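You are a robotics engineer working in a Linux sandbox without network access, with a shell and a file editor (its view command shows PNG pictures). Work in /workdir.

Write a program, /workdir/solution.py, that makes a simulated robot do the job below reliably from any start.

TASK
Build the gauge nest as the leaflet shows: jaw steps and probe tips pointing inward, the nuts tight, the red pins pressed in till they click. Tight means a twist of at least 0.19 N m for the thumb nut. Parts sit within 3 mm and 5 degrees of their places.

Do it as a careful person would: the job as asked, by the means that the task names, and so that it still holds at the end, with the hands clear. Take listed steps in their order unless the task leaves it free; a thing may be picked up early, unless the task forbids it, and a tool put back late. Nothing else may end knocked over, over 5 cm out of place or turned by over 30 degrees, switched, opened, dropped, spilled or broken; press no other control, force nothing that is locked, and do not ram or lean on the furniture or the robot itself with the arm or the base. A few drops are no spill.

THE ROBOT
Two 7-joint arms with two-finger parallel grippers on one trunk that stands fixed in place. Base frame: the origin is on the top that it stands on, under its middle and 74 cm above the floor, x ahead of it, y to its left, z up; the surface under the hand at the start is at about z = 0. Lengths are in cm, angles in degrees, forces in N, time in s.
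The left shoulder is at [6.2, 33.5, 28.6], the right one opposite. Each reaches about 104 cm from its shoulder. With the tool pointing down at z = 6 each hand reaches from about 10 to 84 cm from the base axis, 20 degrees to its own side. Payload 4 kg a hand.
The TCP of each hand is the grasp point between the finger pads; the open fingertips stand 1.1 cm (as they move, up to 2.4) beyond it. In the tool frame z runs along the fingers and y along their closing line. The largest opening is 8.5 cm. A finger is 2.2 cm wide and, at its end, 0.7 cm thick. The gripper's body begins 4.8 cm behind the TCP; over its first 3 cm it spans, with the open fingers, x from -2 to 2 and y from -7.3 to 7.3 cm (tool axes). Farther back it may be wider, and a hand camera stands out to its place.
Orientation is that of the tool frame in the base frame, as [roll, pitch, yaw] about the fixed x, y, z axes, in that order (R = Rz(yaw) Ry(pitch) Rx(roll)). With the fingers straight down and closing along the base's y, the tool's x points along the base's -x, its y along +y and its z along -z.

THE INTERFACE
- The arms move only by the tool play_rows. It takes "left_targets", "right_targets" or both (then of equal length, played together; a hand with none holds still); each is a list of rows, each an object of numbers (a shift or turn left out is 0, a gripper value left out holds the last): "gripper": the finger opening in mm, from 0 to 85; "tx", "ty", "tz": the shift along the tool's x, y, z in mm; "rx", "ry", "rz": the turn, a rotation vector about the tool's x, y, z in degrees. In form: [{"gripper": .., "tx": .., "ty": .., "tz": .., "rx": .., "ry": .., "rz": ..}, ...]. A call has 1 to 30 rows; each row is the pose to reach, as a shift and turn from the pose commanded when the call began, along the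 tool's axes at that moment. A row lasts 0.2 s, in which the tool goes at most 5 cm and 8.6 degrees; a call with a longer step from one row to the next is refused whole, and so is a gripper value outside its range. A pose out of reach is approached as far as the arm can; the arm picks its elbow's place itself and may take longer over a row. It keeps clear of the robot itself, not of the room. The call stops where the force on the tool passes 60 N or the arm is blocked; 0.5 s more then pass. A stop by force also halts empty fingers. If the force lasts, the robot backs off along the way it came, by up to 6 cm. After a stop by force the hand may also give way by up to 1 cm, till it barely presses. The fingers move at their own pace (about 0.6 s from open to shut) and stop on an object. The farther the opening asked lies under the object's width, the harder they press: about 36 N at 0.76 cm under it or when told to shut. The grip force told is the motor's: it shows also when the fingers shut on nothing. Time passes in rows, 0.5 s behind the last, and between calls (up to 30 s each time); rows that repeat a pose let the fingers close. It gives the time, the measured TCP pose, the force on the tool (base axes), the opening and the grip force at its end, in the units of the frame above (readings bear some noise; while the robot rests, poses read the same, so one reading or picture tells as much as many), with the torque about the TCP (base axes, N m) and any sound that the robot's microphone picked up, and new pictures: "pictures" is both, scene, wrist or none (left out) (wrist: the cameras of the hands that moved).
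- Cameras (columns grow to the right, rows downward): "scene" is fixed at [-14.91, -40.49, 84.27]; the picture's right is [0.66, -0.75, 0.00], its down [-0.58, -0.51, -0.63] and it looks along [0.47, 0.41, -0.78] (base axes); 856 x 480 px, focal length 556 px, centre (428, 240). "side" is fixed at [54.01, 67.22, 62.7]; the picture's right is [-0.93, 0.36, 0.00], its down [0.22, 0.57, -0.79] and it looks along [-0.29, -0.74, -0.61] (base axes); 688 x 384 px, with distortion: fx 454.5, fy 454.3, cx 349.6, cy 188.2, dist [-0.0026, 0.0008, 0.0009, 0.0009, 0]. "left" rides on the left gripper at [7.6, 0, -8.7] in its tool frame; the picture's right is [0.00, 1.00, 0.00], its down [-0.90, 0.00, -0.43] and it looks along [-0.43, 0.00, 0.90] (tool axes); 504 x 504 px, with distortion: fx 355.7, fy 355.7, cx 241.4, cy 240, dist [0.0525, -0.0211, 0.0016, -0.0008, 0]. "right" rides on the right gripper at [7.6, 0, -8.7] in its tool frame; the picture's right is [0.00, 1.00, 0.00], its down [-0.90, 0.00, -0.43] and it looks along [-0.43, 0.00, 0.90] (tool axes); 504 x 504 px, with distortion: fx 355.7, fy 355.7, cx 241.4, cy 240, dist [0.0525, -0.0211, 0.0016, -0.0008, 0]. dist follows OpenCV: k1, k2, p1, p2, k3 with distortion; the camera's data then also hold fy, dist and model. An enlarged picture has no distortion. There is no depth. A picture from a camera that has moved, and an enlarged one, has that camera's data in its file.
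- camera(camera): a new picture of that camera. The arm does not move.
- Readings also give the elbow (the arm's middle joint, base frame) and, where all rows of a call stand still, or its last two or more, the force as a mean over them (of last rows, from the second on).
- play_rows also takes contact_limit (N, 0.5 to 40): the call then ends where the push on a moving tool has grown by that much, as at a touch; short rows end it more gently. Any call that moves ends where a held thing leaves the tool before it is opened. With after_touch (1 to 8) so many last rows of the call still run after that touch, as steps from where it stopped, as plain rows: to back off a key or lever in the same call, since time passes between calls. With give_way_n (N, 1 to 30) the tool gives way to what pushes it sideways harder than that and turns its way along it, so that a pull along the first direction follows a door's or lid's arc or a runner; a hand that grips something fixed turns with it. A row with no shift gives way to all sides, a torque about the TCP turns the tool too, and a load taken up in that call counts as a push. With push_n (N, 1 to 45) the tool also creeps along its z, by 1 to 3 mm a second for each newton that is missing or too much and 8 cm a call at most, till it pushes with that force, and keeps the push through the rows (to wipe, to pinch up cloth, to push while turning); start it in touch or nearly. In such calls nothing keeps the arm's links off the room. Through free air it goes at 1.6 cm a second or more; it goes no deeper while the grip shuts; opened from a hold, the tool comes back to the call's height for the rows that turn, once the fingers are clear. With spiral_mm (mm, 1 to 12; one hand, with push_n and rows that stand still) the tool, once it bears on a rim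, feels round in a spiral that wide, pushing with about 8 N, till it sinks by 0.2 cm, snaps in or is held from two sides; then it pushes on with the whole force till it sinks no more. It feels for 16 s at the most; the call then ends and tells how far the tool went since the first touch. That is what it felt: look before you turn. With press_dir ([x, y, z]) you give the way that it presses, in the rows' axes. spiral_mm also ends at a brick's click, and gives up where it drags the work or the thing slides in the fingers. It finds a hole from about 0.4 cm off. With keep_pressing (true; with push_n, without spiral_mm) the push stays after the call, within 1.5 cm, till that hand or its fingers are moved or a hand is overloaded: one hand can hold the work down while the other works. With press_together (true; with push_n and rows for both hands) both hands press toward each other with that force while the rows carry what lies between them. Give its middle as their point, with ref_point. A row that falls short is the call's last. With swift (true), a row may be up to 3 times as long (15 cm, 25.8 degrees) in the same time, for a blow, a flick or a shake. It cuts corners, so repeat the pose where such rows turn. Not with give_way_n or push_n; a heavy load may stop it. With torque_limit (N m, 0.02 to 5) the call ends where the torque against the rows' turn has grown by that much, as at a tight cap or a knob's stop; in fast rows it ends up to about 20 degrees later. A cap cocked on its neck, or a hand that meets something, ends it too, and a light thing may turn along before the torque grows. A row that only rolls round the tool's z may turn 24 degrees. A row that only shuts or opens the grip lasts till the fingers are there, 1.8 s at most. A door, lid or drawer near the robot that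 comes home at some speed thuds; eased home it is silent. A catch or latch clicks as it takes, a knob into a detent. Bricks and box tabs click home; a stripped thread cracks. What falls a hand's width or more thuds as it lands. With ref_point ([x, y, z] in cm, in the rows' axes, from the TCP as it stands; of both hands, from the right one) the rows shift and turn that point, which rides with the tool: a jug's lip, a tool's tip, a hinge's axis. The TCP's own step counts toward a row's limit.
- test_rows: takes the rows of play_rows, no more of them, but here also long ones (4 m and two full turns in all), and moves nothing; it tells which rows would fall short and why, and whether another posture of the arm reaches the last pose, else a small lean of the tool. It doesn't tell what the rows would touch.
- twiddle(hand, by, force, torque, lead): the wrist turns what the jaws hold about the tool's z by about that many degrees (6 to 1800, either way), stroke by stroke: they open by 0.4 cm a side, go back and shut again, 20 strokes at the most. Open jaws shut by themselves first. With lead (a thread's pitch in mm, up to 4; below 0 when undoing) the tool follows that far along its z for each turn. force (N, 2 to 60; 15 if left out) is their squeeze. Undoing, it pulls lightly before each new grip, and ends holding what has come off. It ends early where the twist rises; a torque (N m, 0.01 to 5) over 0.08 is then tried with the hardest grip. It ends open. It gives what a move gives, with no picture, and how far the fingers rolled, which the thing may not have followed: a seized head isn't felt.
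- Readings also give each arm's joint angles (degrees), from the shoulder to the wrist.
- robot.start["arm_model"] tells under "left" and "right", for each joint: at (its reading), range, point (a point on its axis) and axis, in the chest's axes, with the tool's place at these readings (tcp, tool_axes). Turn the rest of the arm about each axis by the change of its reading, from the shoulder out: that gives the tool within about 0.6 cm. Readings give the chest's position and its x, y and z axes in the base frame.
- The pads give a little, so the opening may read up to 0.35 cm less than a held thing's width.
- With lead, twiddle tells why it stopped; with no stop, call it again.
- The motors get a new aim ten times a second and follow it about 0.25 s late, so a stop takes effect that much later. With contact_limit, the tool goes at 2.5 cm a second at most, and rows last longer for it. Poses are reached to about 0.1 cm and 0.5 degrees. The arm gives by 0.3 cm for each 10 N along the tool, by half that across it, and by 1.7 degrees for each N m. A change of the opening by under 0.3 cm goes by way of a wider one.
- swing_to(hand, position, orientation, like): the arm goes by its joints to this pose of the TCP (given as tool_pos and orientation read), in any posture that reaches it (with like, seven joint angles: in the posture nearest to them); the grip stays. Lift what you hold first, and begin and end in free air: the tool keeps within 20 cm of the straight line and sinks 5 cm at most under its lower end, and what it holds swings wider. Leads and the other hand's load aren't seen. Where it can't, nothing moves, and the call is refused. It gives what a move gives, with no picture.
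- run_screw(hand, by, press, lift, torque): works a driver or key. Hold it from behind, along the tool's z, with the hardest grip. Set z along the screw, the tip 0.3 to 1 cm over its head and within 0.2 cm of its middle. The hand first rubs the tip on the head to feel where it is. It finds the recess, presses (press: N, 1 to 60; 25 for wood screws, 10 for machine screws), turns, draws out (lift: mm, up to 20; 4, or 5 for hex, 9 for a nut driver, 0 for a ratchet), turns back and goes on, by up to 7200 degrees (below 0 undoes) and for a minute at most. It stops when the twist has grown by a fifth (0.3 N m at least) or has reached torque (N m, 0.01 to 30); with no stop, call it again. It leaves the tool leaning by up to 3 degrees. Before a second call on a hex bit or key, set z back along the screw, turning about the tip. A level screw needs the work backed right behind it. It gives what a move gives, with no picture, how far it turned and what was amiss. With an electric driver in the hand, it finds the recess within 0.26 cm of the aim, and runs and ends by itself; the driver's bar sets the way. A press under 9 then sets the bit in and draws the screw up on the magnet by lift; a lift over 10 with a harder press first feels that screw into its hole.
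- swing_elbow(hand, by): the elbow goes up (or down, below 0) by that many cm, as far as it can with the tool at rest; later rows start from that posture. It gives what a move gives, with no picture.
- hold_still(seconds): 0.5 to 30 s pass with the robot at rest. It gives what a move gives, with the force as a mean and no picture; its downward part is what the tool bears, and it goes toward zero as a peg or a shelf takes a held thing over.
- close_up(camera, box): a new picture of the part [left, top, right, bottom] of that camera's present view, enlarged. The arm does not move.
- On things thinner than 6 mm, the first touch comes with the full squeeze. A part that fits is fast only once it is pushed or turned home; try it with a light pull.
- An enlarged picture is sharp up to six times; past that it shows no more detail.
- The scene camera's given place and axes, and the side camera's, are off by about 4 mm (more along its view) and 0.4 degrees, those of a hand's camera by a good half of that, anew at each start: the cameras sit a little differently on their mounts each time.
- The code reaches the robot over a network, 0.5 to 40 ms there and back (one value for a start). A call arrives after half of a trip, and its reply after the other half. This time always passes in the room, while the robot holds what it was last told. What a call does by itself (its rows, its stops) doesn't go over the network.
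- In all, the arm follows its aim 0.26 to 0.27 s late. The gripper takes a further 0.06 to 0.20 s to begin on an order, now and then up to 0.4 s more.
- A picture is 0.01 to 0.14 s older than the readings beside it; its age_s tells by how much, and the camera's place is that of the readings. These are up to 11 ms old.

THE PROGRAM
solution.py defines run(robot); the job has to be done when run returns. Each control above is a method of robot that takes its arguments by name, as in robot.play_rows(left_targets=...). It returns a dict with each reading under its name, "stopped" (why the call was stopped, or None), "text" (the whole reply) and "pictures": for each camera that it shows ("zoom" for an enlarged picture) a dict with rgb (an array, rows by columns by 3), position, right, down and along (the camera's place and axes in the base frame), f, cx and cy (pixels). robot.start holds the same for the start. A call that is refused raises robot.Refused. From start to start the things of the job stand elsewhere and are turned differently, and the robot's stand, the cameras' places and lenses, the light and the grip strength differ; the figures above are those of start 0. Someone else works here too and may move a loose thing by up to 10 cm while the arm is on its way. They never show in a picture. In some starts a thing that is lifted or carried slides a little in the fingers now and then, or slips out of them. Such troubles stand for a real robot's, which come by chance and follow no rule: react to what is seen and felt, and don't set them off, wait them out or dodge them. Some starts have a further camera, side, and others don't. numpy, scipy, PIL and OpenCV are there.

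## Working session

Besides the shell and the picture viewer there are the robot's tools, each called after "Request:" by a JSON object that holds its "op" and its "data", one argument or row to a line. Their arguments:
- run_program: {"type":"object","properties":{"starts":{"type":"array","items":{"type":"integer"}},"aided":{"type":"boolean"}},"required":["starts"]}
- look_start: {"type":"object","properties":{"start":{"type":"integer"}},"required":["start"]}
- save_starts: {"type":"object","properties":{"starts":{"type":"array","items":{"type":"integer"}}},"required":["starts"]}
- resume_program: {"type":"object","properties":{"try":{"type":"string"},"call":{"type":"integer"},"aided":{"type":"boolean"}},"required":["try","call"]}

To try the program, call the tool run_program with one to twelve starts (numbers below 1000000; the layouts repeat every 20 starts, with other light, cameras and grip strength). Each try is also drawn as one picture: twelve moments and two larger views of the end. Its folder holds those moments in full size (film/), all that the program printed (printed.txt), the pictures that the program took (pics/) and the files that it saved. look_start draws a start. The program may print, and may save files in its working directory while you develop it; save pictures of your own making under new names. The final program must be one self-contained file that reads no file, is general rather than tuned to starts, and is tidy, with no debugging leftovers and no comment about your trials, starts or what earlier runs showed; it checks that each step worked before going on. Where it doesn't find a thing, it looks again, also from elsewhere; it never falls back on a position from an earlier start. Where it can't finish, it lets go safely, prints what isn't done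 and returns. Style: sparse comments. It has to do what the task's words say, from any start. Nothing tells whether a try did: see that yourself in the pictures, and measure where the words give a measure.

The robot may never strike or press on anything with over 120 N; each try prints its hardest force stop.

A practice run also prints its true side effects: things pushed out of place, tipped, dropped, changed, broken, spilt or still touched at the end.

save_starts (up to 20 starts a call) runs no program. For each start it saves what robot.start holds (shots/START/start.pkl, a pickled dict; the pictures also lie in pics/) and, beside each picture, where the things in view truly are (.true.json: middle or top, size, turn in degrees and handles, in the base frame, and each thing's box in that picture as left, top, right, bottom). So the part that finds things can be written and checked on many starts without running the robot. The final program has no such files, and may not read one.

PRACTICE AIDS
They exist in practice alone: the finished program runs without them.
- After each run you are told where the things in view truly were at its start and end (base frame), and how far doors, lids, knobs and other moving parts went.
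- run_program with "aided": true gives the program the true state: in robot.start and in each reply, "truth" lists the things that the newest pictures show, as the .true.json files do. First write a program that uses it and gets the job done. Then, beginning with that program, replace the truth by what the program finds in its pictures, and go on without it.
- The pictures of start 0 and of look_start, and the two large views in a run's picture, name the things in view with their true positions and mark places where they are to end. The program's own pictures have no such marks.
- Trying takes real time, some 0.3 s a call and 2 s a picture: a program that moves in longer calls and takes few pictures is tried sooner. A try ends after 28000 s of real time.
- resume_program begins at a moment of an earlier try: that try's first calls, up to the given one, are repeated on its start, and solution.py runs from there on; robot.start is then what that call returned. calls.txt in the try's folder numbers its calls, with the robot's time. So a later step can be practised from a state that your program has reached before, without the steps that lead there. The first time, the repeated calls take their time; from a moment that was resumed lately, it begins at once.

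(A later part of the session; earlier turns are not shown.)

```bash
cd /workdir && cat src/e_scene.py
```

```text
# ---------------------------------------------------------------- what lies where

# The directions in each thing that can point up when it rests, the usual one first.
RESTS = dict(cone=[Z, X, unit([1, 0, -0.56]), -Z], jaw=[Z, Y, -Y, -Z, X], nut=[Z, unit([1, 0, 0.74]), X, -Z],
             probe=[unit([1, 0, -0.055])], pin=[Z, unit([1, 0, -0.29]), unit([1, 0, 0.65]), -Z], stand=[Z], rest=[Z])
GOOD = 0.4


def resting(kind, R, xy, floor):
    """The pose with orientation R whose middle is over xy and whose lowest point is on the floor."""
    corners = np.vstack(SHAPES[kind].hulls) @ R.T
    middle = (corners.min(0) + corners.max(0)) / 2
    return pose([xy[0] - middle[0], xy[1] - middle[1], floor - corners[:, 2].min()], R)


def rest_of(kind, T):
    """Index of the nearest resting attitude, and the rotation that brings T into it."""
    up = T[2, :3]
    spin = rot(Z, heading(up)) if kind in ROUND else np.eye(3)
    i = int(np.argmax([up @ spin @ u for u in RESTS[kind]]))
    return i, align(T[:3, :3] @ spin @ RESTS[kind][i], Z)


def nearest(kind, T, like):
    """The pose that puts a part where T does and is turned most like the other pose."""
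    return pose(T[:3, 3], align(like[:3, 2], T[:3, 2]) @ like[:3, :3]) if kind in ROUND else T


def lookalikes(kind, T):
    """The poses in which a part fills much the same space as at T."""
    middle = pose(SHAPES[kind].bounds.mean(0))
    turns = [turn(X, a) @ turn(Z, b) for a in (0, 90, 180, 270) for b in (0, 180)] if kind == 'jaw' else [np.eye(4)]
    return [T @ middle @ R @ inv(middle) for R in turns]


class Scene:
    """The things on the table, kept up to date from the views."""

    def __init__(self):
        self.things, self.last_seen = [], {}
        self.plate = self.leaflet = self.table = None

    def of_kind(self, kind):
        return [t for t in self.things if t.kind == kind]

    def loose(self, kind=None):
        return [t for t in self.things if t.seat is None and t.kind in ([kind] if kind else PARTS)]

    def open_seats(self):
        taken = [t.seat for t in self.things]
        return [seat for seat in SEATS if seat not in taken]

    def floors(self, P, margin):
        r = norm((P - self.plate.T[:3, 3])[:2]) - PLATE_RADIUS
        return [z for z, ok in ((0, r > -margin), (PLATE_TOP, r < margin)) if ok]

    def lay_out(self, views):
        """Finds the table's outline, the plate and the leaflet in a map of where the mat shows."""
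        cell, corner = 0.5, np.array([-15.0, -80.0, 0.5])
        P = np.stack(np.meshgrid(np.arange(210), np.arange(320), [0]), -1)[:, :, 0] * cell + corner
        mat, seen = np.zeros(P.shape[:2], np.float32), np.zeros(P.shape[:2], bool)
        for view in views:
            view.render([])
            shown = ~view.hidden(P, None, 6)
            mat, seen = np.maximum(mat, view.read(view.like[MAT], view.project(P)) * shown), seen | shown
        regions, n = ndimage.label(ndimage.binary_opening(mat > 0.5, iterations=2))
        large = np.isin(regions, 1 + np.flatnonzero(np.bincount(regions.ravel())[1:] > 800))
        if not large.any():
            return False
        self.table = cv2.convexHull(P[large][:, :2].astype(np.float32))[:, 0]
        solid = ((1 - 2 * mat) * seen * self.on_table(P, 0)).astype(np.float32)
        x, y = np.meshgrid(*[np.arange(-50, 51) * cell] * 2)

        def place(weights, yaws):
            found = []
            for yaw in yaws:
                c, s, _ = polar(1, yaw)
                match = cv2.filter2D(solid, -1, weights(c * x + s * y, c * y - s * x).astype(np.float32),
                                     borderType=cv2.BORDER_CONSTANT)
                found.append((match.max(), yaw, P.reshape(-1, 3)[match.argmax()] * [1, 1, 0]))
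            _, yaw, at = max(found, key=lambda f: f[0])
            return pose(at, rot(Z, yaw))

        def marks(T):
            shape = SHAPES['plate']
            W = apply(T, shape.centres)
            return sum((view.read(view.like.transpose(1, 2, 0), view.project(W))[range(len(W)), shape.tints]
                        * ~view.hidden(W, None)).sum() for view in views)

        T = place(lambda a, b: 4.0 * (np.hypot(a, b) < PLATE_RADIUS) - 3.0 * (np.hypot(a, b) < PLATE_RADIUS + 2), [0])
        self.plate = Thing('plate', max((T @ turn(Z, yaw) for yaw in range(0, 360, 2)), key=marks))
        T = place(lambda a, b: 2.0 * (abs(a) < 21) * (abs(b - 3) < 3) - 1.0 * (abs(a) < 24) * (abs(b - 1.5) < 4.5),
                  range(-130, -49, 2))
        self.leaflet = Thing('leaflet', T)
        self.things = [self.plate, self.leaflet]
        for thing in self.things:
            thing.T = fit(thing, thing.T, views, (1, 1, 0.01, 0.01, 0.01, 3), (1.0, 0.7, 0.5, 0.3))
        return max(view.judge(self.plate, self.plate.T)[1] for view in views) > 0.25

    def place_leaflet(self, views):
        for view in views:
            view.render(self.things)
        poses = [fit(self.leaflet, self.leaflet.T @ pose([x, 0, 0]), views, (2, 2, 0.01, 0.01, 0.01, 3), (1.2, 0.7, 0.4))
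                 for x in range(-6, 7, 2)]
        self.leaflet.T = max(poses, key=lambda T: sum(view.judge(self.leaflet, T)[2] for view in views))

    def height_in_seat(self, part, nest, views):
        """How far above its seat a part shows in the views; None if it is not there or sits askew."""
        goal, found = nest @ seat_pose(part.seat), []
        for lift in (0, 0.4, 0.8) if part.kind in ('nut', 'pin') else (0,):
            sigma = (0.05, 0.05, 0.3, 1, 1, 1) if part.kind != 'probe' else (0.2, 0.2, 0.1, 2, 2, 2)
            T = fit(part, shifted(goal, lift * Z), views, sigma, (0.3, 0.2, 0.12, 0.08))
            verdicts = np.array([view.judge(part, T) for view in views])
            found.append((verdicts[:, 2].sum(), verdicts[:, 1].max(), T))
        _, part.score, T = max(found, key=lambda f: f[0])
        off, goal = apply(T, part.centre) - apply(goal, part.centre), nearest(part.kind, goal, T)
        if part.score > GOOD and norm(off[:2]) < 0.25 and norm(rotvec(T[:3, :3] @ goal[:3, :3].T)) < 4.5:
            return off[2]
        return None

    def on_table(self, P, margin):
        along = np.roll(self.table, -1, 0) - self.table
        inward = unit(np.c_[-along[:, 1], along[:, 0]])
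        return (P[..., :2] @ inward.T - np.sum(inward * self.table, 1)).min(-1) > margin

    def footing(self, thing, T):
        """How far a thing at pose T floats over the table and the firm things; below zero it sinks into them."""
        P = apply(T, thing.shape.skin)
        firm = [t for t in self.things if t.seat or t.kind not in PARTS and thing.kind in PARTS]
        return min(P[:, 2].min(), least(gaps(P, 0, [t for t in firm if t is not thing])))

    def propped(self, thing, T):
        """Whether anything but the table or the plate's face is near enough to hold a part at a slant."""
        P = apply(T, thing.shape.skin)
        found = gaps(P + [0, 0, 0.3], 0, [t for t in self.things if t is not thing])
        return len(self.floors(apply(T, thing.centre), thing.size)) > 1 or sum((g < 0.6).sum() for g in found) > (P[:, 2].min() > 0.9)

    def merit(self, thing, T, views):
        """The length of edge that a pose explains, less if it is an unusual one or could not last."""
        attitude, level = rest_of(thing.kind, T)
        odds = 1 - 0.3 * ramp(abs(self.footing(thing, T)), 0.15, 0.8)
        if attitude:
            odds *= 0.92 if any(view.pixels(1, T[:3, 3]) > 20 for view in views) else 0.8
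        if norm(rotvec(level)) > 0.5:
            odds *= 0.88 if thing.kind in PARTS and self.propped(thing, T) else 0.6
        return odds * sum(view.judge(thing, T)[2] for view in views)

    def refine(self, thing, T, views):
        """The likeliest pose near T: as fitted, settled along the line of sight, or lying flat."""
        spans = (0.3, 0.2, 0.1)
        T = fit(thing, T, views, (1, 1, 0.6, 8, 8, 10), (0.5,) + spans)
        middle, level = apply(T, thing.centre), rest_of(thing.kind, T)[1]
        found, sight = [T], unit(middle - views[-1].eye)
        if abs(self.footing(thing, T)) > 0.15:
            for _ in range(6):
                T = shifted(T, sight * np.clip(self.footing(thing, T), -0.7, 0.7))
            found.append(fit(thing, T, views, (0.5, 0.5, 0.03, 4, 4, 4), spans))
        for floor in self.floors(middle, 1.5):
            flat = resting(thing.kind, level @ T[:3, :3], middle, floor)
            rise = apply(flat, thing.centre)[2] - middle[2]
            flat = shifted(flat, rise * (sight / min(sight[2], -0.3) - Z) * [1, 1, 0])
            found.append(fit(thing, flat, views, (1, 1, 0.005, 0.05, 0.05, 10), spans))
        return max(found, key=lambda T: self.merit(thing, T, views))

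    def follow(self, thing, view):
        """Refits a known thing with a new view. False if it is not there, None if out of sight."""
        if view.judge(thing, thing.T)[0] < 0.6:
            return None
        for earlier in (thing.views[-2:], [])[not thing.views:]:
            views = earlier + [view]
            T = self.refine(thing, fit(thing, thing.T, [view], (0.5, 0.5, 0.3, 3, 3, 6), (0.8, 0.4)), views)
            scores = [v.judge(thing, T)[1] for v in views]
            if min(scores) > GOOD:
                thing.T, thing.views, thing.score = T, views, scores[-1]
                return True
        return False

    def locate(self, thing, view, middle):
        """Gives a thing the pose near a point, in any attitude, that suits this and its earlier views best."""
        poses = [fit(thing, T, [view], (1, 1, 1, 15, 15, 15), (0.4, 0.25, 0.15)) for T in view.match(thing.kind, middle, 10)]
        poses.sort(key=lambda T: -view.judge(thing, T)[2])
        if view.judge(thing, poses[0])[1] < 0.8 * GOOD:
            return False
        poses = lookalikes(thing.kind, poses[0]) + poses[1:4] + [thing.T] * bool(thing.views)
        poses = [self.refine(thing, T, [view]) for T in poses]
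        T = max(poses, key=lambda T: self.merit(thing, T, [view]) + max(0, self.merit(thing, T, thing.views[-2:])) / 2)
        shown, score, _ = view.judge(thing, T)
        if shown < 0.6 or score < GOOD or abs(self.footing(thing, T)) > 1.2:
            return False
        thing.T, thing.score = T, score
        return True

    def identify(self, view, kinds, middle):
        """The thing of one of the kinds that shows best near a point, or None."""
        things = [thing for kind in kinds for thing in [Thing(kind, np.eye(4))] if self.locate(thing, view, middle)]
        return max(things, key=lambda t: self.merit(t, t.T, [view]), default=None)

    def forget(self, thing):
        self.things.remove(thing)
        self.last_seen[thing.kind] = thing.middle

    def residue(self, view):
        """How badly each pixel suits what is known to be there, at half size."""
        tint = np.where((view.owner < 0) & ~self.on_table(view.at_height(view.grid(), 0.5), 0.5), ANY, view.tint)
        like = view.like[:, ::2, ::2]
        explained = np.max([like[t] * ndimage.binary_dilation(tint == t) for t in range(ANY)], 0)
        return (1 - explained) * ~ndimage.binary_dilation(tint == ANY, iterations=2)

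    def examine(self, thing, view):
        """Refits a thing with a close view, trying all its attitudes afresh. False if it is not there."""
        view.render([t for t in self.things if t is not thing])
        self.locate(thing, view, thing.middle)
        seen = self.follow(thing, view)
        if seen is False:
            self.forget(thing)
        return bool(seen)

    def point_at(self, view, uv):
        return view.at_height(uv, self.floors(view.at_height(uv, 2), 0.01)[-1] + 1.1)

    def blobs(self, view):
        """Patches of unexplained colour, the largest first, each with the kinds that it could be."""
        found = []
        labels, n = ndimage.label(ndimage.binary_opening(self.residue(view) > 0.6, np.ones((2, 2))))
        for k in range(n):
            uv = np.argwhere(labels == k + 1)[:, ::-1] * 2.0
            point = self.point_at(view, uv[np.linalg.norm(uv - uv.mean(0), axis=1).argmin()])
            area = view.read(view.like.transpose(1, 2, 0), uv).sum(0) * 4 / view.pixels(1, point) ** 2
            kinds = [kind for kind, likely in (
                ('cone', area[BLUE] > 4), ('nut', area[GOLD] > 0.8), ('pin', area[RED] > 0.8),
                ('probe', area[CAP] > 0.3 and area[GOLD] < 0.8 or area[METAL] > 3), ('jaw', 3 < area[METAL] < 40),
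                ('stand', area[DARK] > 20), ('rest', area[DARK] > 60)) if likely]
            found += [(area[ANY], point, kinds)] if kinds else []
        return [f[1:] for f in sorted(found, key=lambda f: -f[0])]

    def scratches(self, view):
        """Places where the plate's face shows edges that do not belong there, as a grey part on it does."""
        uv, _, strength = view.ridges
        uv = uv[view.bare(uv) & (view.read(view.tint, uv) == DISC) & (strength > 0.5)]
        radius = view.pixels(2.5, self.plate.middle)
        for _ in range(5):
            if len(uv) > radius:
                densest = uv[cKDTree(uv).query_ball_point(uv, radius, return_length=True).argmax()]
                near = np.linalg.norm(uv - densest, axis=1) < radius
                yield self.point_at(view, uv[near].mean(0))
                uv = uv[~near]

    def update(self, view, wanted=None):
        """Checks the known loose things against a view, and explains what else shows in it."""
        view.render(self.things)
        gone = [t for t in self.things if t.kind in COUNT and t.seat is None and self.follow(t, view) is False]
        for thing in gone:
            self.forget(thing)
        view.render(self.things)
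        tried = []
        for _ in range(25):
            blob = next((b for b in self.blobs(view) if sum(norm(b[0] - p) < 0.6 for p in tried) < 2), None)
            if blob is None:
                break
            point, kinds = blob
            thing = self.identify(view, kinds, point)
            tried += [point] if thing and self.add(thing, view) else [point, point]
        for point in self.scratches(view) if wanted in ('jaw', 'probe') else ():
            thing = len(self.of_kind(wanted)) < COUNT[wanted] and self.identify(view, [wanted], point)
            if thing and thing.score > 0.6 and view.bare(view.project(view.edges(thing, thing.T)[0])).mean() > 0.35:
                self.add(thing, view)

    def add(self, thing, view):
        """Takes in a newly seen thing; one too many of its kind means that an older entry is stale."""
        rivals = [t for t in self.of_kind(thing.kind) if t.seat is None]
        twins = [t for t in rivals if norm(t.middle - thing.middle) < 1.5]
        if not twins and len(self.of_kind(thing.kind)) >= COUNT[thing.kind]:
            twins = sorted(rivals, key=lambda t: (view in t.views, norm(t.middle - thing.middle)))[:1]
            if not twins or (view in twins[0].views and twins[0].score > thing.score):
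                return False
        thing.views = [view]
        self.things = [t for t in self.things if t not in twins] + [thing]
        view.draw(thing)
        return True
```

```bash
cd /workdir && cat src/f_plan.py
```

```text
# ---------------------------------------------------------------- grasps and places

Grip = collections.namedtuple('Grip', 'point axis width depths cost')
Grasp = collections.namedtuple('Grasp', 'arm tool hover width opening')

# Where the pads go, the line on which they close (None: across a round part), and how far the tips pass the point.
GRIPS = dict(
    cone=[Grip((0, 0, 4.6), None, 2.6, (0.8, 0.4, 0.1), 0), Grip((0, 0, 1.5), None, 5.4, (0.9, 0.4), 2)],
    jaw=[Grip((x, 0, z), Y, 1.98, (0.55, 0.85, 0.3, 0.15), along + up)
         for x, along in ((-0.5, 0), (0.3, 0.6), (-1.3, 0.6)) for z, up in ((1.3, 0), (0.9, 1), (0.5, 1.5))]
    + [Grip((0, y, z), X, 4.76, (0.6, 0.25), 2) for y in (0, -0.4, 0.4) for z in (0.7, 0.3)]
    + [Grip((-0.5, y, 0.9), Z, 1.8, (0.5,), 2) for y in (-0.4, 0.4)],
    nut=[Grip((0, 0, 1.2), None, 2.42, (0.8, 0.55, 0.3, 0.05), 0)]
    + [Grip((0, 0, z), None, 2.42, (0.45, 0.25), 2.5) for z in (0.8, 1.55)],
    probe=[Grip((0, 0, z), None, 1.2, (0.55, 0.35, 0.15), cost)
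           for z, cost in ((0.9, 0), (0.3, 0.5), (1.6, 0.6), (2.4, 1.5), (-2.6, 2), (-3.4, 3))]
    + [Grip((0, 0, -1.1), None, 1.67, (0.45, 0.3, 0.15), 1.5)],
    pin=[Grip((0, 0, 2.4), None, 1.49, (0.5, 0.25, 0.05), 0), Grip((0, 0, 1.52), None, 2.2, (0.55, 0.25), 2)])
# How many regrasps part each resting attitude from the usual one.
REGRASPS = dict(cone=[0, 1, 1.5, 2], jaw=[0, 1, 1, 2, 1], nut=[0, 0.6, 1, 2], probe=[0], pin=[0, 1.2, 1, 2])


def lean(T):
    return angle_between(T[:3, 2], -Z)


def apart(A, B):
    """Distance and angle between two poses."""
    return norm(A[:3, 3] - B[:3, 3]), norm(rotvec(A[:3, :3].T @ B[:3, :3]))


def close(A, B, distance, angle):
    return bool(np.all(np.less(apart(A, B), (distance, angle))))


def spins(kind, hold, T):
    """The poses that put a part where T does, with a round part turned so that the fingers close level."""
    if kind not in ROUND:
        return [T]
    if abs(T[2, 2]) > 0.99:
        return [T @ turn(Z, a) for a in range(0, 360, 15)]
    a = heading(np.cross(Z, T[:3, 2]) @ T[:3, :3]) - heading(hold[1, :3])
    return [T @ turn(Z, a), T @ turn(Z, a + 180)]


def strain(q):
    """Cost of a posture close to a joint limit, with a stretched wrist or across the other arm."""
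    return float(ramp(abs(q[5]), 22, 4) * 2 + ramp(abs(q[6]), 120, 160) + ramp(q[3], 130, 141) + ramp(q[3], 45, 22)
                 + ramp(abs(q[5]), 95, 110) + 1.5 * ramp(q[0], 45, 90))


def travel(a, b):
    return float(np.abs(a - b).max()) / 200


def cramp(found):
    return float(sum(1.2 * np.exp(-g.min() / 0.3) + 0.1 * np.exp(-g / 0.3).sum() for g in found))


class Planner:
    def __init__(self, scene, arms):
        self.scene, self.arms, self.tried = scene, arms, []
        self.mast = Thing('robot', np.eye(4), mast_shape())
        self.fixed = {arm: [self.mast, arm.column, other.column, other.limbs(other.solve(other.home), (8, 8, 11), 4)]
                      for arm, other in (arms, arms[::-1])}

    def obstacles(self, arm, skip):
        return self.fixed[arm] + [t for t in self.scene.things if t is not skip]

    def room(self, arm, q, opening, skip=None, load=np.zeros((0, 3))):
        """The gaps around an arm and its load in a posture."""
        P, slack = arm.envelope(q, opening)
        P, slack = np.vstack([P, load]), np.r_[slack, np.zeros(len(load))]
        found = gaps(P, slack, self.obstacles(arm, skip)) + [(P[:, 2] - slack).min(keepdims=True) - 0.15]
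        if self.scene.table is not None:
            low, high = self.scene.table.min(0) - [12, 3], self.scene.table.max(0) + [-2, 3]
            found.append((np.minimum(P[:, :2] - low, high - P[:, :2]).min(1) - slack).min(keepdims=True))
        return found

    def crowding(self, arm, T, opening, skip=None, margin=-0.1):
        """Cost of what comes close to the arm at a tool pose; infinite inside the margin or out of reach."""
        q = arm.solve(T)
        if q is None:
            return math.inf
        found = self.room(arm, q, opening, skip)
        return math.inf if least(found) < margin else cramp(found) + 4 * (least(found) < 0.05)

    def clear_way(self, arm, a, b, margin):
        """Whether an arm keeps the margin between two postures, or what it has of it at their ends."""
        def clearance(q):
            load = apply(arm.forward(q)[2] @ arm.hold, arm.held.shape.points[::3]) if arm.held else np.zeros((0, 3))
            return least(self.room(arm, q, arm.opening, arm.held, load))

        postures = np.linspace(a, b, 3 + int(np.abs(a - b).max() / 3))
        first, last = clearance(a) - 0.25, clearance(b) - 0.25
        return last > -0.25 and all(clearance(q) > min(margin, first + 6 * travel(a, q), last + 6 * travel(q, b))
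                                    for q in postures[1:-1])

    def exits(self, arm, T, q, margin):
        """Clear ways from a pose to more open ones: up, in toward the shoulder or aside, and then upright."""
        yield [], q
        inward, upright = heading(arm.shoulder - T[:3, 3]), align(T[:3, 2], -Z) @ T[:3, :3]
        shifts = [polar(r, inward, up) for r, up in ((0, 3), (0, 7), (0, 12), (0, 20), (8, 7), (16, 14), (26, 22))]
        for shift in shifts + [polar(10, inward + a, 12) for a in (60, -60, 120, -120, 180)]:
            for R in (T[:3, :3], upright) if shift[2] > 10 and lean(T) > 20 else (T[:3, :3],):
                poses = [shifted(T, 3 * Z)] * bool(shift[:2].any()) + [pose(T[:3, 3] + shift, R)]
                qs = [q] + [arm.solve(P) for P in poses]
                if all(b is not None for b in qs) and all(self.clear_way(arm, *ab, margin) for ab in zip(qs, qs[1:])):
                    yield poses, qs[-1]

    def route(self, arm, T):
        """The poses through which an arm swings to T without a touch, or None."""
        q = arm.solve(T)
        for margin in (0.8, 0.2) if q is not None else ():
            if self.clear_way(arm, arm.joints, q, margin):
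                return [T]
            starts, ends = list(self.exits(arm, arm.aim, arm.joints, margin)), list(self.exits(arm, T, q, margin))
            ways = [(travel(arm.joints, a) + travel(a, b) + travel(b, q) + 0.1 * len(out + back), a, b, out + back[::-1])
                    for out, a in starts for back, b in ends]
            for _, a, b, way in sorted(ways, key=lambda w: w[0]):
                if self.clear_way(arm, a, b, margin):
                    return way + [T]
        return None

    def vantage(self, arm, point, distance, rolls=range(-150, 151, 30), tilts=(12, 0, 24, -12, 36, -24)):
        """The handiest tool pose from which the camera looks at a point, or None."""
        found = []
        for roll in rolls:
            for k, tilt in enumerate(tilts):
                T = arm.facing(point, roll, tilt)
                T = shifted(T, -T[:3, :3] @ (LENS + distance * SIGHT))
                q = arm.solve(T)
                if q is not None:
                    found.append((0.2 * k + strain(q) + travel(q, arm.joints) + self.shunned(T), T))
        found.sort(key=lambda f: f[0])
        return next((T for _, T in found if self.crowding(arm, T, 8.5, margin=1.4) < math.inf), None)

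    def shunned(self, tool):
        return 2.0 * sum(norm(tool[:3, 3] - T[:3, 3]) < 2.5 and close(tool, T, 2.5, 20) for T in self.tried)

    def spots(self, arm, part):
        """A few free places on the table that this arm reaches well, each with a cost."""
        P = np.stack(np.meshgrid(np.arange(10, 60, 2.0), np.arange(-45, 50, 2.0), [0.0]), -1).reshape(-1, 3)
        P = P[self.scene.on_table(P, 10)]
        taken = np.vstack([apply(t.T, t.shape.points[::2])[:, :2] for t in self.scene.things if t is not part])
        posts = np.array([[0, 0]] + [a.shoulder[:2] for a in self.arms])
        room = np.minimum(cKDTree(taken).query(P[:, :2])[0] - max(1, part.size - 1.4), cKDTree(posts).query(P[:, :2])[0] - 14)
        worth = np.minimum(room, 6) - 0.03 * np.linalg.norm(P - part.middle, axis=1)
        worth -= 9 * (np.linalg.norm(P - self.scene.plate.T[:3, 3], axis=1) < PLATE_RADIUS + 4)
        worth -= 9 * (apply(inv(self.scene.leaflet.T), P)[:, 1] > -3)
        worth -= 0.4 * np.maximum(abs(np.linalg.norm((P - arm.shoulder)[:, :2], axis=1) - 44) - 16, 0)
        chosen = []
        for i in np.argsort(-worth):
            if len(chosen) < 4 and room[i] > 2.5 and all(norm(P[i] - p) > 10 for p, _ in chosen):
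                chosen.append((P[i], 0.5 * (worth.max() - worth[i])))
        return chosen

    def awkwardness(self, part, T):
        """Cost of taking a part that lies at T with the hand slanted so that it can then be stood upright."""
        if part.kind == 'probe' or abs(T[2, 2]) > 0.99:
            return 0.0
        z, y, costs = -unit(Z + T[:3, 2]), unit(np.cross(Z, T[:3, 2])), [12]
        for arm, k in itertools.product(self.arms, (1, -1)):
            tool = pose(apply(T, part.centre) - 2.2 * z + 0.5 * Z, np.c_[np.cross(k * y, z), k * y, z])
            cost = self.crowding(arm, tool, 2 * part.size + 1.5, part, 0.05)
            if cost < math.inf and self.crowding(arm, shifted(tool, 6 * Z - 6 * z), 8.5, part, 1.0) < math.inf:
                costs.append(cost + strain(arm.solve(tool)))
        return min(costs)

    def goals(self, arm, part, seats):
        """Where a part may go, as (cost, pose, seat): its free seats, or else the table."""
        out = []
        for seat in seats:
            T = arm.nest @ seat_pose(seat)
            if least(gaps(apply(T, part.shape.points), 0, [t for t in self.scene.loose() if t is not part])) > 0.1:
                out.append((0.0, T, seat))
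        regrasps = REGRASPS[part.kind][rest_of(part.kind, part.T)[0]]
        for spot, cost in self.spots(arm, part):
            for up, steps in zip(RESTS[part.kind], REGRASPS[part.kind]):
                idle = (3 * part.moves + 24 * (steps > 0)) * (steps == regrasps)
                for yaw in range(0, 360, 360 if part.kind in ROUND and abs(up[2]) > 0.99 else 30):
                    if steps <= regrasps:
                        T = resting(part.kind, rot(Z, yaw) @ align(up, Z), spot, 0)
                        out.append(((6 + idle) * bool(seats) + 5 * steps + cost + self.awkwardness(part, T), T, None))
        return out

    def placement(self, arm, part, hold, width, goals, start=None, bound=math.inf):
        """The cheapest (cost, part pose, seat) among the goals for a part held so."""
        found, best = [], (bound, None, None)
        hand = hand_shape(round(width + 0.5, 1)).points
        for cost, goal, seat in goals:
            for T in spins(part.kind, hold, goal) if cost < bound else ():
                tool = T @ inv(hold)
                if tool[2, 2] > -0.45:
                    continue
                drop = 0 if seat else max(0, 0.3 - (hand @ tool[2, :3]).min() - tool[2, 3])
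                q = arm.solve(shifted(tool, drop * Z)) if drop <= 0.7 else None
                if q is not None and not (drop and part.kind == 'pin'):
                    extra = (lean(tool) / (25 if seat else 45)) ** 2 + 4 * drop + strain(q) + self.shunned(tool)
                    found.append((cost + extra + (0 if start is None else travel(q, start)), shifted(T, drop * Z), seat))
        for cost, T, seat in sorted(found, key=lambda f: f[0]):
            if cost >= best[0]:
                break
            tool = T @ inv(hold)
            cost += self.crowding(arm, tool, width + 0.5, part, -0.03)
            if cost < best[0] and self.crowding(arm, shifted(tool, 6 * Z), width + 0.5, part, 0.5) < math.inf:
                best = cost, T, seat
        return best

    @staticmethod
    def approaches(part):
        """All ways to set the pads on a part, as (cost, tool pose, width)."""
        R = part.T[:3, :3]
        for grip in GRIPS[part.kind]:
            if grip.axis is None:
                level = heading(np.cross(Z, R[:, 2]) @ R)
                lines = [R @ polar(1, level + a) for a in range(0, 360, 15)]
            else:
                lines = [R @ grip.axis, -R @ grip.axis]
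            point = apply(part.T, grip.point)
            for y in (y for y in lines if abs(y[2]) < 0.72):
                for tilt in (0, 12, -12, 24, -24, 35, -35, 45, -45, 56, -56):
                    z = rot(y, tilt) @ unit(y * y[2] - Z)
                    x = np.cross(y, z)
                    for k, depth in enumerate(grip.depths):
                        for off in (0, -0.5, 0.5)[:1 if part.kind == 'probe' else 3]:
                            cost = grip.cost + 0.25 * k + 1.5 * (depth < 0.2) + 2 * abs(off) + 3 * abs(y[2])
                            p = point + off * x - z * (fingertip(grip.width) - depth)
                            yield cost + (tilt / 35) ** 2, pose(p, np.c_[x, y, z]), grip.width

    def hover(self, arm, tool, opening, part):
        """A pose from which the camera sees the part and the hand has a clear run down to it, or None."""
        low = shifted(tool, 2.3 * Z)
        for up, back in ((6, 6), (8, 2), (3, 8), (7, 0)):
            T = shifted(tool, up * Z - back * tool[:3, 2])
            if self.crowding(arm, T, 8.5, margin=0.6) < math.inf and all(
                    self.crowding(arm, P, opening, part, 0.0) < math.inf for P in (low, (low + T) / 2)):
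                return T
        return None

    def grasp(self, part, seats, arms):
        """The best way to take a part, judged together with putting it where it has to go."""
        goals = {arm: self.goals(arm, part, seats) for arm in arms}
        onward, best = {}, (65.0, None)
        for base, tool, width in sorted(self.approaches(part), key=lambda a: a[0]):
            if base + min(min(onward.values(), default=0), 3) >= best[0]:
                break
            hand = apply(tool, hand_shape(round(width + 0.16, 2)).points)
            if hand[:, 2].min() < 0.12 or least(gaps(hand, 0, [part])) < 0.05:
                continue
            hold = inv(tool) @ part.T
            for arm in arms:
                q, key = arm.solve(tool), (arm, *np.rint(8 * hold[:3, 2 if part.kind in ROUND else 0:]).ravel())
                if q is None:
                    continue
                cost = base + strain(q) + travel(q, arm.joints) + self.shunned(tool)
                if cost + onward.get(key, 0) >= best[0] or self.crowding(arm, tool, width + 0.16, part) == math.inf:
                    continue
                near, opening = min((self.crowding(arm, tool, width + extra, part) + dear, width + extra)
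                                    for extra, dear in ((1.5, 0), (0.9, 0.4), (0.5, 1.2)))
                if cost + near < best[0] and key not in onward:
                    onward[key] = self.placement(arm, part, hold, width, goals[arm], bound=best[0])[0]
                cost += near + onward.get(key, math.inf)
                hover = self.hover(arm, tool, opening, part) if cost < best[0] else None
                if hover is not None:
                    best = cost, Grasp(arm, tool, hover, width, opening)
        return best[1]

    def shove(self, part):
        """A push with shut fingers that takes a part into the open, as (arm, first tool pose, shift), or None."""
        P, middle, found = apply(part.T, part.shape.points), part.middle, []
        others = [self.mast] + [a.column for a in self.arms] + [t for t in self.scene.things if t is not part]
        upper, now = P[P[:, 2] > middle[2]], min(least(gaps(P, 0, others)), 0)
        for angle, length in itertools.product(range(0, 360, 15), (5, 3)):
            way = polar(1, angle)
            side = np.cross(Z, way)
            if not self.scene.on_table(middle + length * way, 6) or any(
                    least(gaps(P + s * way + 0.1 * Z, 0, others)) < now - 0.1 for s in np.arange(0.5, length, 0.5)):
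                continue
            worth = cramp([g - 1 for g in gaps(upper + length * way, 0, others)]) / 10 - 0.1 * length
            for off, flip, tilt, depth in itertools.product((0, 0.5, -0.5), (1, -1), (0, 25, -25), (0.45, 0.15)):
                R = rot(side, tilt) @ np.c_[flip * way, -flip * side, -Z]
                behind = -((P - middle) @ way)[abs((P - middle) @ side - off) < 1.5].min()
                tip = middle + off * side - (behind + 1.5 + 0.5 * (tilt < 0)) * way + (0.45 * (tilt != 0) - depth) * Z
                found.append((worth + abs(off) + abs(tilt) / 25 - depth, pose(tip - fingertip(0) * R[:, 2], R),
                              (length + 0.4) * way))
        best = 20.0, None
        for cost, tool, shift in sorted(found, key=lambda f: f[0]):
            for arm in self.arms:
                total = cost + 2 * self.shunned(tool)
                for step in (0, shift, shift / 2, 6 * Z, shift + 6 * Z):
                    total += self.crowding(arm, shifted(tool, step), 0, part, 0.0) / 3 if total < best[0] else 0
                if total < best[0]:
                    best = total, (arm, tool, shift)
        return best[1]
```

```bash
cd /workdir && cat src/g_job.py
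```

```text
# ---------------------------------------------------------------- the job

# Height above its seat at which a part first meets the plate's fittings, and up to which it counts as put on.
ENTRY = dict(cone=2.0, jaw=3.1, nut=1.3, probe=1.15, pin=1.35)
SETTLED = dict(cone=0.25, jaw=0.25, nut=1.07, probe=0.17, pin=0.95)
NUT_TORQUE, THREAD_LEAD, PIN_FORCE = 0.28, 1.0, 22
# Tool position, roll and tilt of the first look round.
SURVEY = dict(left=[((36, 42, 30), 0, 10), ((34, 12, 30), -60, 10), ((22, 4, 28), 0, 5)],
              right=[((40, -16, 32), 0, 15), ((24, -8, 28), 0, -8), ((34, -34, 30), 20, 0)])


class Cell:
    def __init__(self, robot):
        self.link = Link(robot)
        self.arms = self.left, self.right = Arm(self.link, 'left'), Arm(self.link, 'right')
        self.scene = Scene()
        self.planner = Planner(self.scene, self.arms)

    # ------------------------------------------------------------ moving and looking

    def go(self, arm, T):
        """Takes an arm through free air to a pose, with the other arm out of the way."""
        other = self.arms[arm is self.left]
        if T is not arm.home and not other.parked:
            self.go(other, other.home)
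        way = self.planner.route(arm, T)
        if way is None:
            self.planner.tried.append(T)
            raise Trouble(f'no free way for the {arm.name} arm')
        for P in way:
            arm.swing(P)

    def look(self, arm, point=None, radius=0.0):
        """The whole view of a hand's camera, or an enlarged part of it around a point."""
        box = [0, 0, 504, 504]
        if point is not None:
            q = apply(inv(arm.tool), point) - LENS
            depth = max(q @ SIGHT, 5)
            half = np.clip(355.7 * radius / depth, 50, 252)
            uv = [241.4, 240] + 355.7 * np.array([q[1], q @ np.cross(SIGHT, Y)]) / depth
            u, v = np.clip(uv, half, 504 - half)
            box = [float(b) for b in (u - half, v - half, u + half, v + half)]
        picture = self.link.call('close_up', camera=arm.name, box=box)['pictures']['zoom']
        view = View(picture, arm, [self.planner.mast] + self.left.body() + self.right.body())
        view.render(self.scene.things)
        return view

    def look_at(self, arm, part):
        return self.look(arm, part.middle, part.size + 1.3)

    def visit(self, point, distance):
        """Points a camera at a place, from a side not used there before. Returns its arm."""
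        for arm in sorted(self.arms, key=lambda a: 15 * a.parked + abs(norm((point - a.shoulder)[:2]) - 40)):
            T = self.planner.vantage(arm, point, distance)
            if T is not None:
                self.go(arm, T)
                self.planner.tried.append(T)
                if arm.opening < 8:
                    arm.fingers(8.5)
                return arm
        raise Trouble('a place cannot be looked at')

    def survey(self):
        views = []
        for arm in self.arms[::-1]:
            arm.line(shifted(arm.aim, [min(0, 42 - arm.aim[0, 3]), 0, max(0, 31 - arm.aim[2, 3])]))
        with contextlib.suppress(Trouble):
            self.go(self.right, self.right.home)
        if not self.right.parked:
            self.go(self.left, self.left.home)
        for arm in self.arms:
            for p, roll, tilt in SURVEY[arm.name]:
                self.go(arm, arm.facing(np.array(p, float), roll, tilt))
                views.append(self.look(arm))
        if not self.scene.lay_out(views):
            raise Trouble('the base plate is not in sight')
        for arm in self.arms[::-1]:
            views += self.calibrate(arm, [v for v in views if v.arm is arm])
        self.scene.place_leaflet(views)
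        for view in views:
            self.scene.update(view)

    def calibrate(self, arm, earlier):
        """Fits the plate's pose and the camera's true mount to views of the plate from all sides."""
        plate, views = self.scene.plate, []
        for roll, distance in ((-125, 21), (-45, 27), (35, 21), (125, 25)):
            T = self.planner.vantage(arm, plate.T[:3, 3], distance, (roll, roll - 20, roll + 20))
            if T is not None:
                with contextlib.suppress(Trouble):
                    self.go(arm, T)
                    views.append(self.look(arm))
        for spans in ((0.8, 0.6, 0.4, 0.3), (0.2, 0.15, 0.1, 0.1)):
            for view in earlier + views:
                view.render(self.scene.things)
            plate.T = fit(plate, plate.T, earlier + views, (1, 1, 0.005, 0.02, 0.02, 3), spans, arm=arm)
        if len(views) < 2 or np.median([v.judge(plate, plate.T)[1] for v in views]) < GOOD:
            raise Trouble(f'the {arm.name} camera does not make out the plate')
        arm.nest = plate.T
        return views

    def search(self, kind):
        """Goes over the table, nearest to the last sighting first, until a loose part of the kind shows."""
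        plate = self.scene.plate.T[:3, 3]
        start = self.scene.last_seen.get(kind, plate) * [1, 1, 0]
        grid = [np.array([x, y, 0.0]) for x in (8, 24, 40, 56) for y in range(-54, 60, 18)] + [plate, plate]
        grid = sorted((p for p in grid if self.scene.on_table(p, 2)), key=lambda p: norm(p - start))
        for point in [start, start] + grid:
            with contextlib.suppress(Trouble):
                self.scene.update(self.look(self.visit(point, 26)), kind)
            if self.scene.loose(kind):
                return
        raise Trouble(f'no loose {kind} is to be seen')

    # ------------------------------------------------------------ taking a part

    def approach(self, part, seats, grasp):
        """Brings a hand over the part and measures it there. None if that changed the plan."""
        for _ in range(3):
            arm, tool = grasp.arm, grasp.tool
            try:
                self.go(arm, grasp.hover)
            except Trouble:
                self.planner.tried.append(tool)
                raise
            if arm.opening < 5:
                arm.fingers(6)
            self.scene.update(self.look(arm))
            if part not in self.scene.things or not self.scene.examine(part, self.look_at(arm, part)):
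                return None
            grasp = self.planner.grasp(part, seats, [arm])
            if grasp is None or close(grasp.tool, tool, 2.5, 35):
                return grasp
        return None

    def pick(self, part, grasp):
        """Takes up a part. False if it has moved away meanwhile."""
        arm, tool, before = grasp.arm, grasp.tool, part.T
        arm.fingers(grasp.opening)
        there = arm.line(shifted(tool, 2.3 * Z))
        if there and (self.scene.follow(part, self.look_at(arm, part)) is False
                      or norm(part.middle - apply(before, part.centre)) > 0.8):
            arm.rise(6)
            return False
        tool = nearest(part.kind, part.T, before) @ inv(before) @ tool
        if there:
            arm.line(tool, 0.5, contact_limit=6)
        hold = inv(tool) @ part.T
        hold[[0, 2], 3] = (inv(arm.tool) @ part.T)[[0, 2], 3]
        if norm(arm.tool[:3, 3] - tool[:3, 3]) < 0.3:
            arm.fingers(0)
            if -0.4 < arm.opening - grasp.width < 0.25:
                self.scene.things.remove(part)
                arm.held, arm.hold, arm.width = part, hold, grasp.width
                if arm.line(shifted(arm.aim, 1.5 * Z), 0.5, contact_limit=14):
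                    return arm.rise(5.5)
                arm.held = None
                self.scene.things.append(part)
            arm.fingers(grasp.opening)
        self.planner.tried.append(tool)
        arm.rise(7)
        raise Trouble(f'the {part.kind} could not be taken')

    def measure_hold(self, arm):
        """Sees how the part sits between the pads. False if it cannot be made out."""
        part, tool = arm.held, arm.tool
        expected = tool @ arm.hold
        view = self.look(arm, apply(expected, part.centre), part.size + 1.3)
        axes, spans = tool[:3, :3], (0.3, 0.2, 0.12, 0.08, 0.05)
        T = fit(part, expected, [view], (0.2, 0.02, 0.05, 0.4, 2, 0.4), spans, axes)
        _, score, length = view.judge(part, T)
        if score < 0.55 or norm(T[:3, 3] - expected[:3, 3]) > 0.2:
            pads = tool @ pose([0, 0, fingertip(arm.width) - 0.5])
            for x, z, a in itertools.product((-0.6, 0, 0.6), (-0.4, 0, 0.4), (-14, 0, 14)):
                start = pads @ pose([x, 0, z]) @ turn(Y, a) @ inv(pads) @ expected
                slid = fit(part, start, [view], (0.5, 0.02, 0.4, 0.4, 10, 0.4), (0.5,) + spans, axes, expected)
                verdict = view.judge(part, slid)
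                if verdict[2] > max(length, 0) * 1.03:
                    T, (_, score, length) = slid, verdict
        if score > GOOD:
            arm.hold = inv(tool) @ T
        part.score = score
        return score > GOOD

    def free(self, part, seats):
        """Makes room round a part that cannot be taken: moves a neighbour away or pushes the part into the open."""
        arm = self.visit(part.middle, 22)
        self.scene.update(self.look(arm))
        if part not in self.scene.things or not self.scene.examine(part, self.look_at(arm, part)):
            return
        if part.setbacks < 2 and self.planner.grasp(part, seats, self.arms):
            return
        P = apply(part.T, part.shape.points)
        for other in self.scene.loose():
            if other is not part and other.setbacks < 2 and least(gaps(P, 1.5, [other])) < 1.0:
                grasp = self.planner.grasp(other, [], self.arms)
                if grasp:
                    other.setbacks += 1
                    return self.move(other, [], grasp)
        push = self.planner.shove(part)
        if push is None:
            raise Trouble(f'no way to take the {part.kind}')
        arm, tool, shift = push
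        self.planner.tried.append(tool)
        self.go(arm, shifted(tool, 6 * Z))
        arm.fingers(0)
        if arm.line(tool, 0.5, contact_limit=5):
            arm.line(shifted(tool, shift), 0.4, contact_limit=6)
            part.T, part.views = shifted(part.T, (arm.tool[:3, 3] - tool[:3, 3]) * [1, 1, 0]), []
            arm.line(shifted(arm.aim, -0.3 * unit(shift)))
        arm.rise(7)
        self.scene.update(self.look(self.visit(part.middle, 24)))

    # ------------------------------------------------------------ putting a part down

    def deliver(self, arm, seats):
        """Puts the held part into a seat, or down on the table if that cannot be done from this grip."""
        part, misses = arm.held, 0
        for attempt in range(8):
            goals = self.planner.goals(arm, part, seats if attempt < 5 else [])
            _, goal, seat = self.planner.placement(arm, part, arm.hold, arm.width, goals, arm.joints)
            if goal is None:
                break
            planned = goal @ inv(arm.hold)
            try:
                self.go(arm, shifted(planned, (ENTRY[part.kind] + 1.2 if seat else 3.0) * Z))
            except Trouble:
                if arm.opening < arm.width - 0.6:
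                    raise
                self.planner.tried.append(planned)
                continue
            seen = self.measure_hold(arm)
            goal = nearest(part.kind, goal, arm.tool @ arm.hold)
            tool = goal @ inv(arm.hold)
            if seat and not seen:
                self.planner.tried.append(planned)
            elif close(tool, planned, 1.5, 12) and self.planner.crowding(arm, tool, arm.width, part, -0.15) < math.inf:
                if self.insert(arm, tool, seat, misses > 0) if seat else self.set_down(arm, tool):
                    return self.release(arm, goal, seat)
                misses += 1
        raise Trouble(f'no place for the {part.kind}')

    def set_down(self, arm, tool):
        self.planner.tried.append(tool)
        arm.held.moves += 1
        arm.line(shifted(tool, 0.5 * Z), 0.5, contact_limit=4)
        if norm(arm.tool[:3, 3] - tool[:3, 3]) > 0.8:
            arm.rise(4)
            return False
        arm.line(shifted(tool, -0.12 * Z), 0.06, contact_limit=2)
        return True

    def insert(self, arm, tool, seat, feel):
        """Lowers the held part into its seat, if asked feeling round for it. True if it went in."""
        entry, settled = ENTRY[seat.kind], SETTLED[seat.kind]

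        def height():
            return arm.tool[2, 3] - tool[2, 3]

        def lower(to, step, force):
            return arm.line(shifted(arm.aim, (tool[2, 3] + to - arm.aim[2, 3]) * Z), step, contact_limit=force)

        above = shifted(tool, (entry + 0.25) * Z)
        arm.line(above)
        for _ in range(2):
            miss = (above[:3, 3] - arm.tool[:3, 3]) * [1, 1, 0]
            if norm(miss) > 0.06:
                arm.line(shifted(arm.aim, 0.7 * miss))
        if lower(entry - 0.35, 0.1, 4):
            lower(settled - 0.5, 0.16, 6)
        if height() > settled and feel:
            arm.push(8, 2, spiral_mm=3)
            if settled < height() < entry - 0.3:
                lower(settled - 0.5, 0.16, 6)
        if height() < settled:
            return True
        arm.line(shifted(arm.aim, (entry + 1.0 - height()) * Z), 0.6)
        return False

    def release(self, arm, goal, seat):
        part, self.link.clicked = arm.held, False
        if seat and part.kind == 'pin':
            arm.push(PIN_FORCE)
        arm.held = None
        part.T, part.views, part.seat, part.setbacks = goal, [], seat, 0
        part.fast = self.link.clicked if part.kind == 'pin' else part.kind != 'nut'
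        self.scene.things.append(part)
        arm.fingers(arm.width + 0.6)
        arm.rise(2, 0.7)
        arm.rise(6)
        if seat:
            self.confirm(arm, part)

    def move(self, part, seats, grasp):
        grasp = self.approach(part, seats, grasp)
        if grasp and self.pick(part, grasp):
            self.deliver(grasp.arm, seats)

    # ------------------------------------------------------------ making parts fast

    def over(self, part, height, opening, sweep=0):
        """Brings an upright hand over a seated part, clear for a roll of sweep degrees either way.

        Returns the arm and the pose at which its fingertips are at the height above the part's seat.
        """
        found = []
        for arm, roll in itertools.product(self.arms, range(-150, 151, 15)):
            T = arm.facing(apply(arm.nest @ seat_pose(part.seat), (height + fingertip(opening)) * Z), roll, 0)
            poses = [T @ turn(Z, r) for r in range(-sweep, sweep + 1, 20)] + [shifted(T, 4 * Z)]
            cost = np.mean([self.planner.crowding(arm, P, opening, part) for P in poses])
            if cost < math.inf:
                cost += np.mean([strain(arm.solve(P)) for P in poses]) + travel(arm.solve(T), arm.joints)
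                found.append((cost + self.planner.shunned(T), arm, T))
        if not found:
            raise Trouble(f'no room over the {part.kind}')
        _, arm, T = min(found, key=lambda f: f[0])
        self.planner.tried.append(T)
        self.go(arm, shifted(T, 4 * Z))
        arm.fingers(opening)
        return arm, T

    def tighten(self, nut):
        """Runs a nut down its stud until the twist reaches the set torque."""
        arm, T = self.over(nut, 1.2, 3.6, 80)
        if arm.line(T, 0.5, contact_limit=8):
            for _ in range(5):
                reply = arm.moved(self.link.call('twiddle', hand=arm.name, by=1800, force=15, torque=NUT_TORQUE,
                                                 lead=THREAD_LEAD), None)
                nut.fast = 'rose to the torque' in reply['text']
                if nut.fast:
                    break
        return arm

    def press(self, pin):
        """Presses a pin with the shut fingertips until it clicks or is seen to be down."""
        arm, T = self.over(pin, 3.0, 0)
        self.link.clicked = False
        arm.line(T, 0.3, contact_limit=5)
        arm.push(PIN_FORCE + 8)
        pin.fast = self.link.clicked or arm.tool[2, 3] < T[2, 3] + 0.08
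        return arm

    def fasten(self, part):
        part.setbacks += 1
        if part.setbacks > 3:
            raise Defeat(f'the {part.kind} does not come fast')
        arm = self.tighten(part) if part.kind == 'nut' else self.press(part)
        arm.rise(2, 0.7)
        arm.rise(6)
        self.confirm(arm, part)

    def confirm(self, arm, part):
        """Checks by eye, if need be from a second side, that a part sits in its seat."""
        views = []
        for _ in range(2):
            arm = self.visit(part.middle, 20) if views else arm
            views.append(self.look_at(arm, part))
            height = self.scene.height_in_seat(part, arm.nest, views)
            if height is not None and height < (0.25 if part.fast else SETTLED[part.kind] + 0.2):
                return
        if height is not None and part.kind in ('nut', 'pin'):
            part.fast = False
        else:
            part.seat, part.fast = None, False
            self.scene.examine(part, views[-1])
        raise Trouble(f'the {part.kind} is not down in its seat')

    def verify(self):
        """Looks over the finished nest, and closer at any part that does not show well."""
        arm = self.visit(self.scene.plate.middle, 24)
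        view = self.look(arm, self.scene.plate.middle, PLATE_RADIUS + 1)
        for part in [t for t in self.scene.things if t.seat]:
            height = self.scene.height_in_seat(part, arm.nest, [view])
            if height is None or height > 0.25:
                self.confirm(self.visit(part.middle, 20), part)

    # ------------------------------------------------------------ the order of work

    def undone(self):
        done = [t.seat for t in self.scene.things if t.fast]
        return [seat for seat in SEATS if seat not in done]

    def in_the_way(self, part):
        seats = [Thing(s.kind, self.scene.plate.T @ seat_pose(s)) for s in self.scene.open_seats()]
        return least(gaps(apply(part.T, part.shape.points), 1.0, seats)) < 1.0

    def step(self):
        """Fastens a part, or moves one out of the way of the work or into its seat."""
        unfastened = [t for t in self.scene.things if t.seat and not t.fast]
        if unfastened:
            return self.fasten(unfastened[0])
        kind = self.undone()[0].kind
        if not self.scene.loose(kind):
            self.search(kind)
        blocking = [t for t in self.scene.loose() if self.in_the_way(t)]
        busy = min(self.arms, key=lambda a: a.parked)
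        part = min(blocking + self.scene.loose(kind), key=lambda t: 30 * t.setbacks - 100 * (t in blocking)
                   - 50 * (t.kind != kind) + norm(t.middle - busy.shoulder) / 3)
        seats = [seat for seat in self.undone() if seat.kind == kind == part.kind]
        grasp = None if part.setbacks % 4 == 3 else self.planner.grasp(part, seats, self.arms)
        try:
            self.move(part, seats, grasp) if grasp else self.free(part, seats)
        finally:
            part.setbacks += part.seat is None and not part.moves or not grasp

    def let_go(self):
        """Sets down whatever the hands hold and lifts them clear."""
        for arm in self.arms:
            if arm.held:
                self.scene.last_seen[arm.held.kind], arm.held = arm.tool[:3, 3], None
                if arm.opening > 0.5:
                    arm.line(shifted(arm.aim, -min(arm.aim[2, 3], 15) * Z), 0.5, contact_limit=4)
                arm.fingers(arm.width + 0.8)
            if arm.aim[2, 3] < 11:
                arm.rise(11 - arm.aim[2, 3])

    def build(self):
        self.survey()
        for _ in range(70):
            try:
                self.let_go()
                if not self.undone():
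                    return self.verify()
                self.step()
            except Trouble as trouble:
                print(f'Trying again: {trouble}')
        raise Defeat('too many steps went wrong')

    def withdraw(self):
        self.let_go()
        for arm in sorted(self.arms, key=lambda a: a.parked):
            if not arm.parked:
                self.go(arm, arm.home)


def run(robot):
    cell = Cell(robot)
    try:
        cell.build()
    except (Trouble, Defeat) as reason:
        print(f'Stopped: {reason}')
    with contextlib.suppress(Trouble):
        cell.withdraw()
    undone = ', '.join(f'{seat.kind} {seat.index + 1}' for seat in cell.undone())
    print(f'Not done: {undone}' if undone else 'The gauge nest is built.')
```

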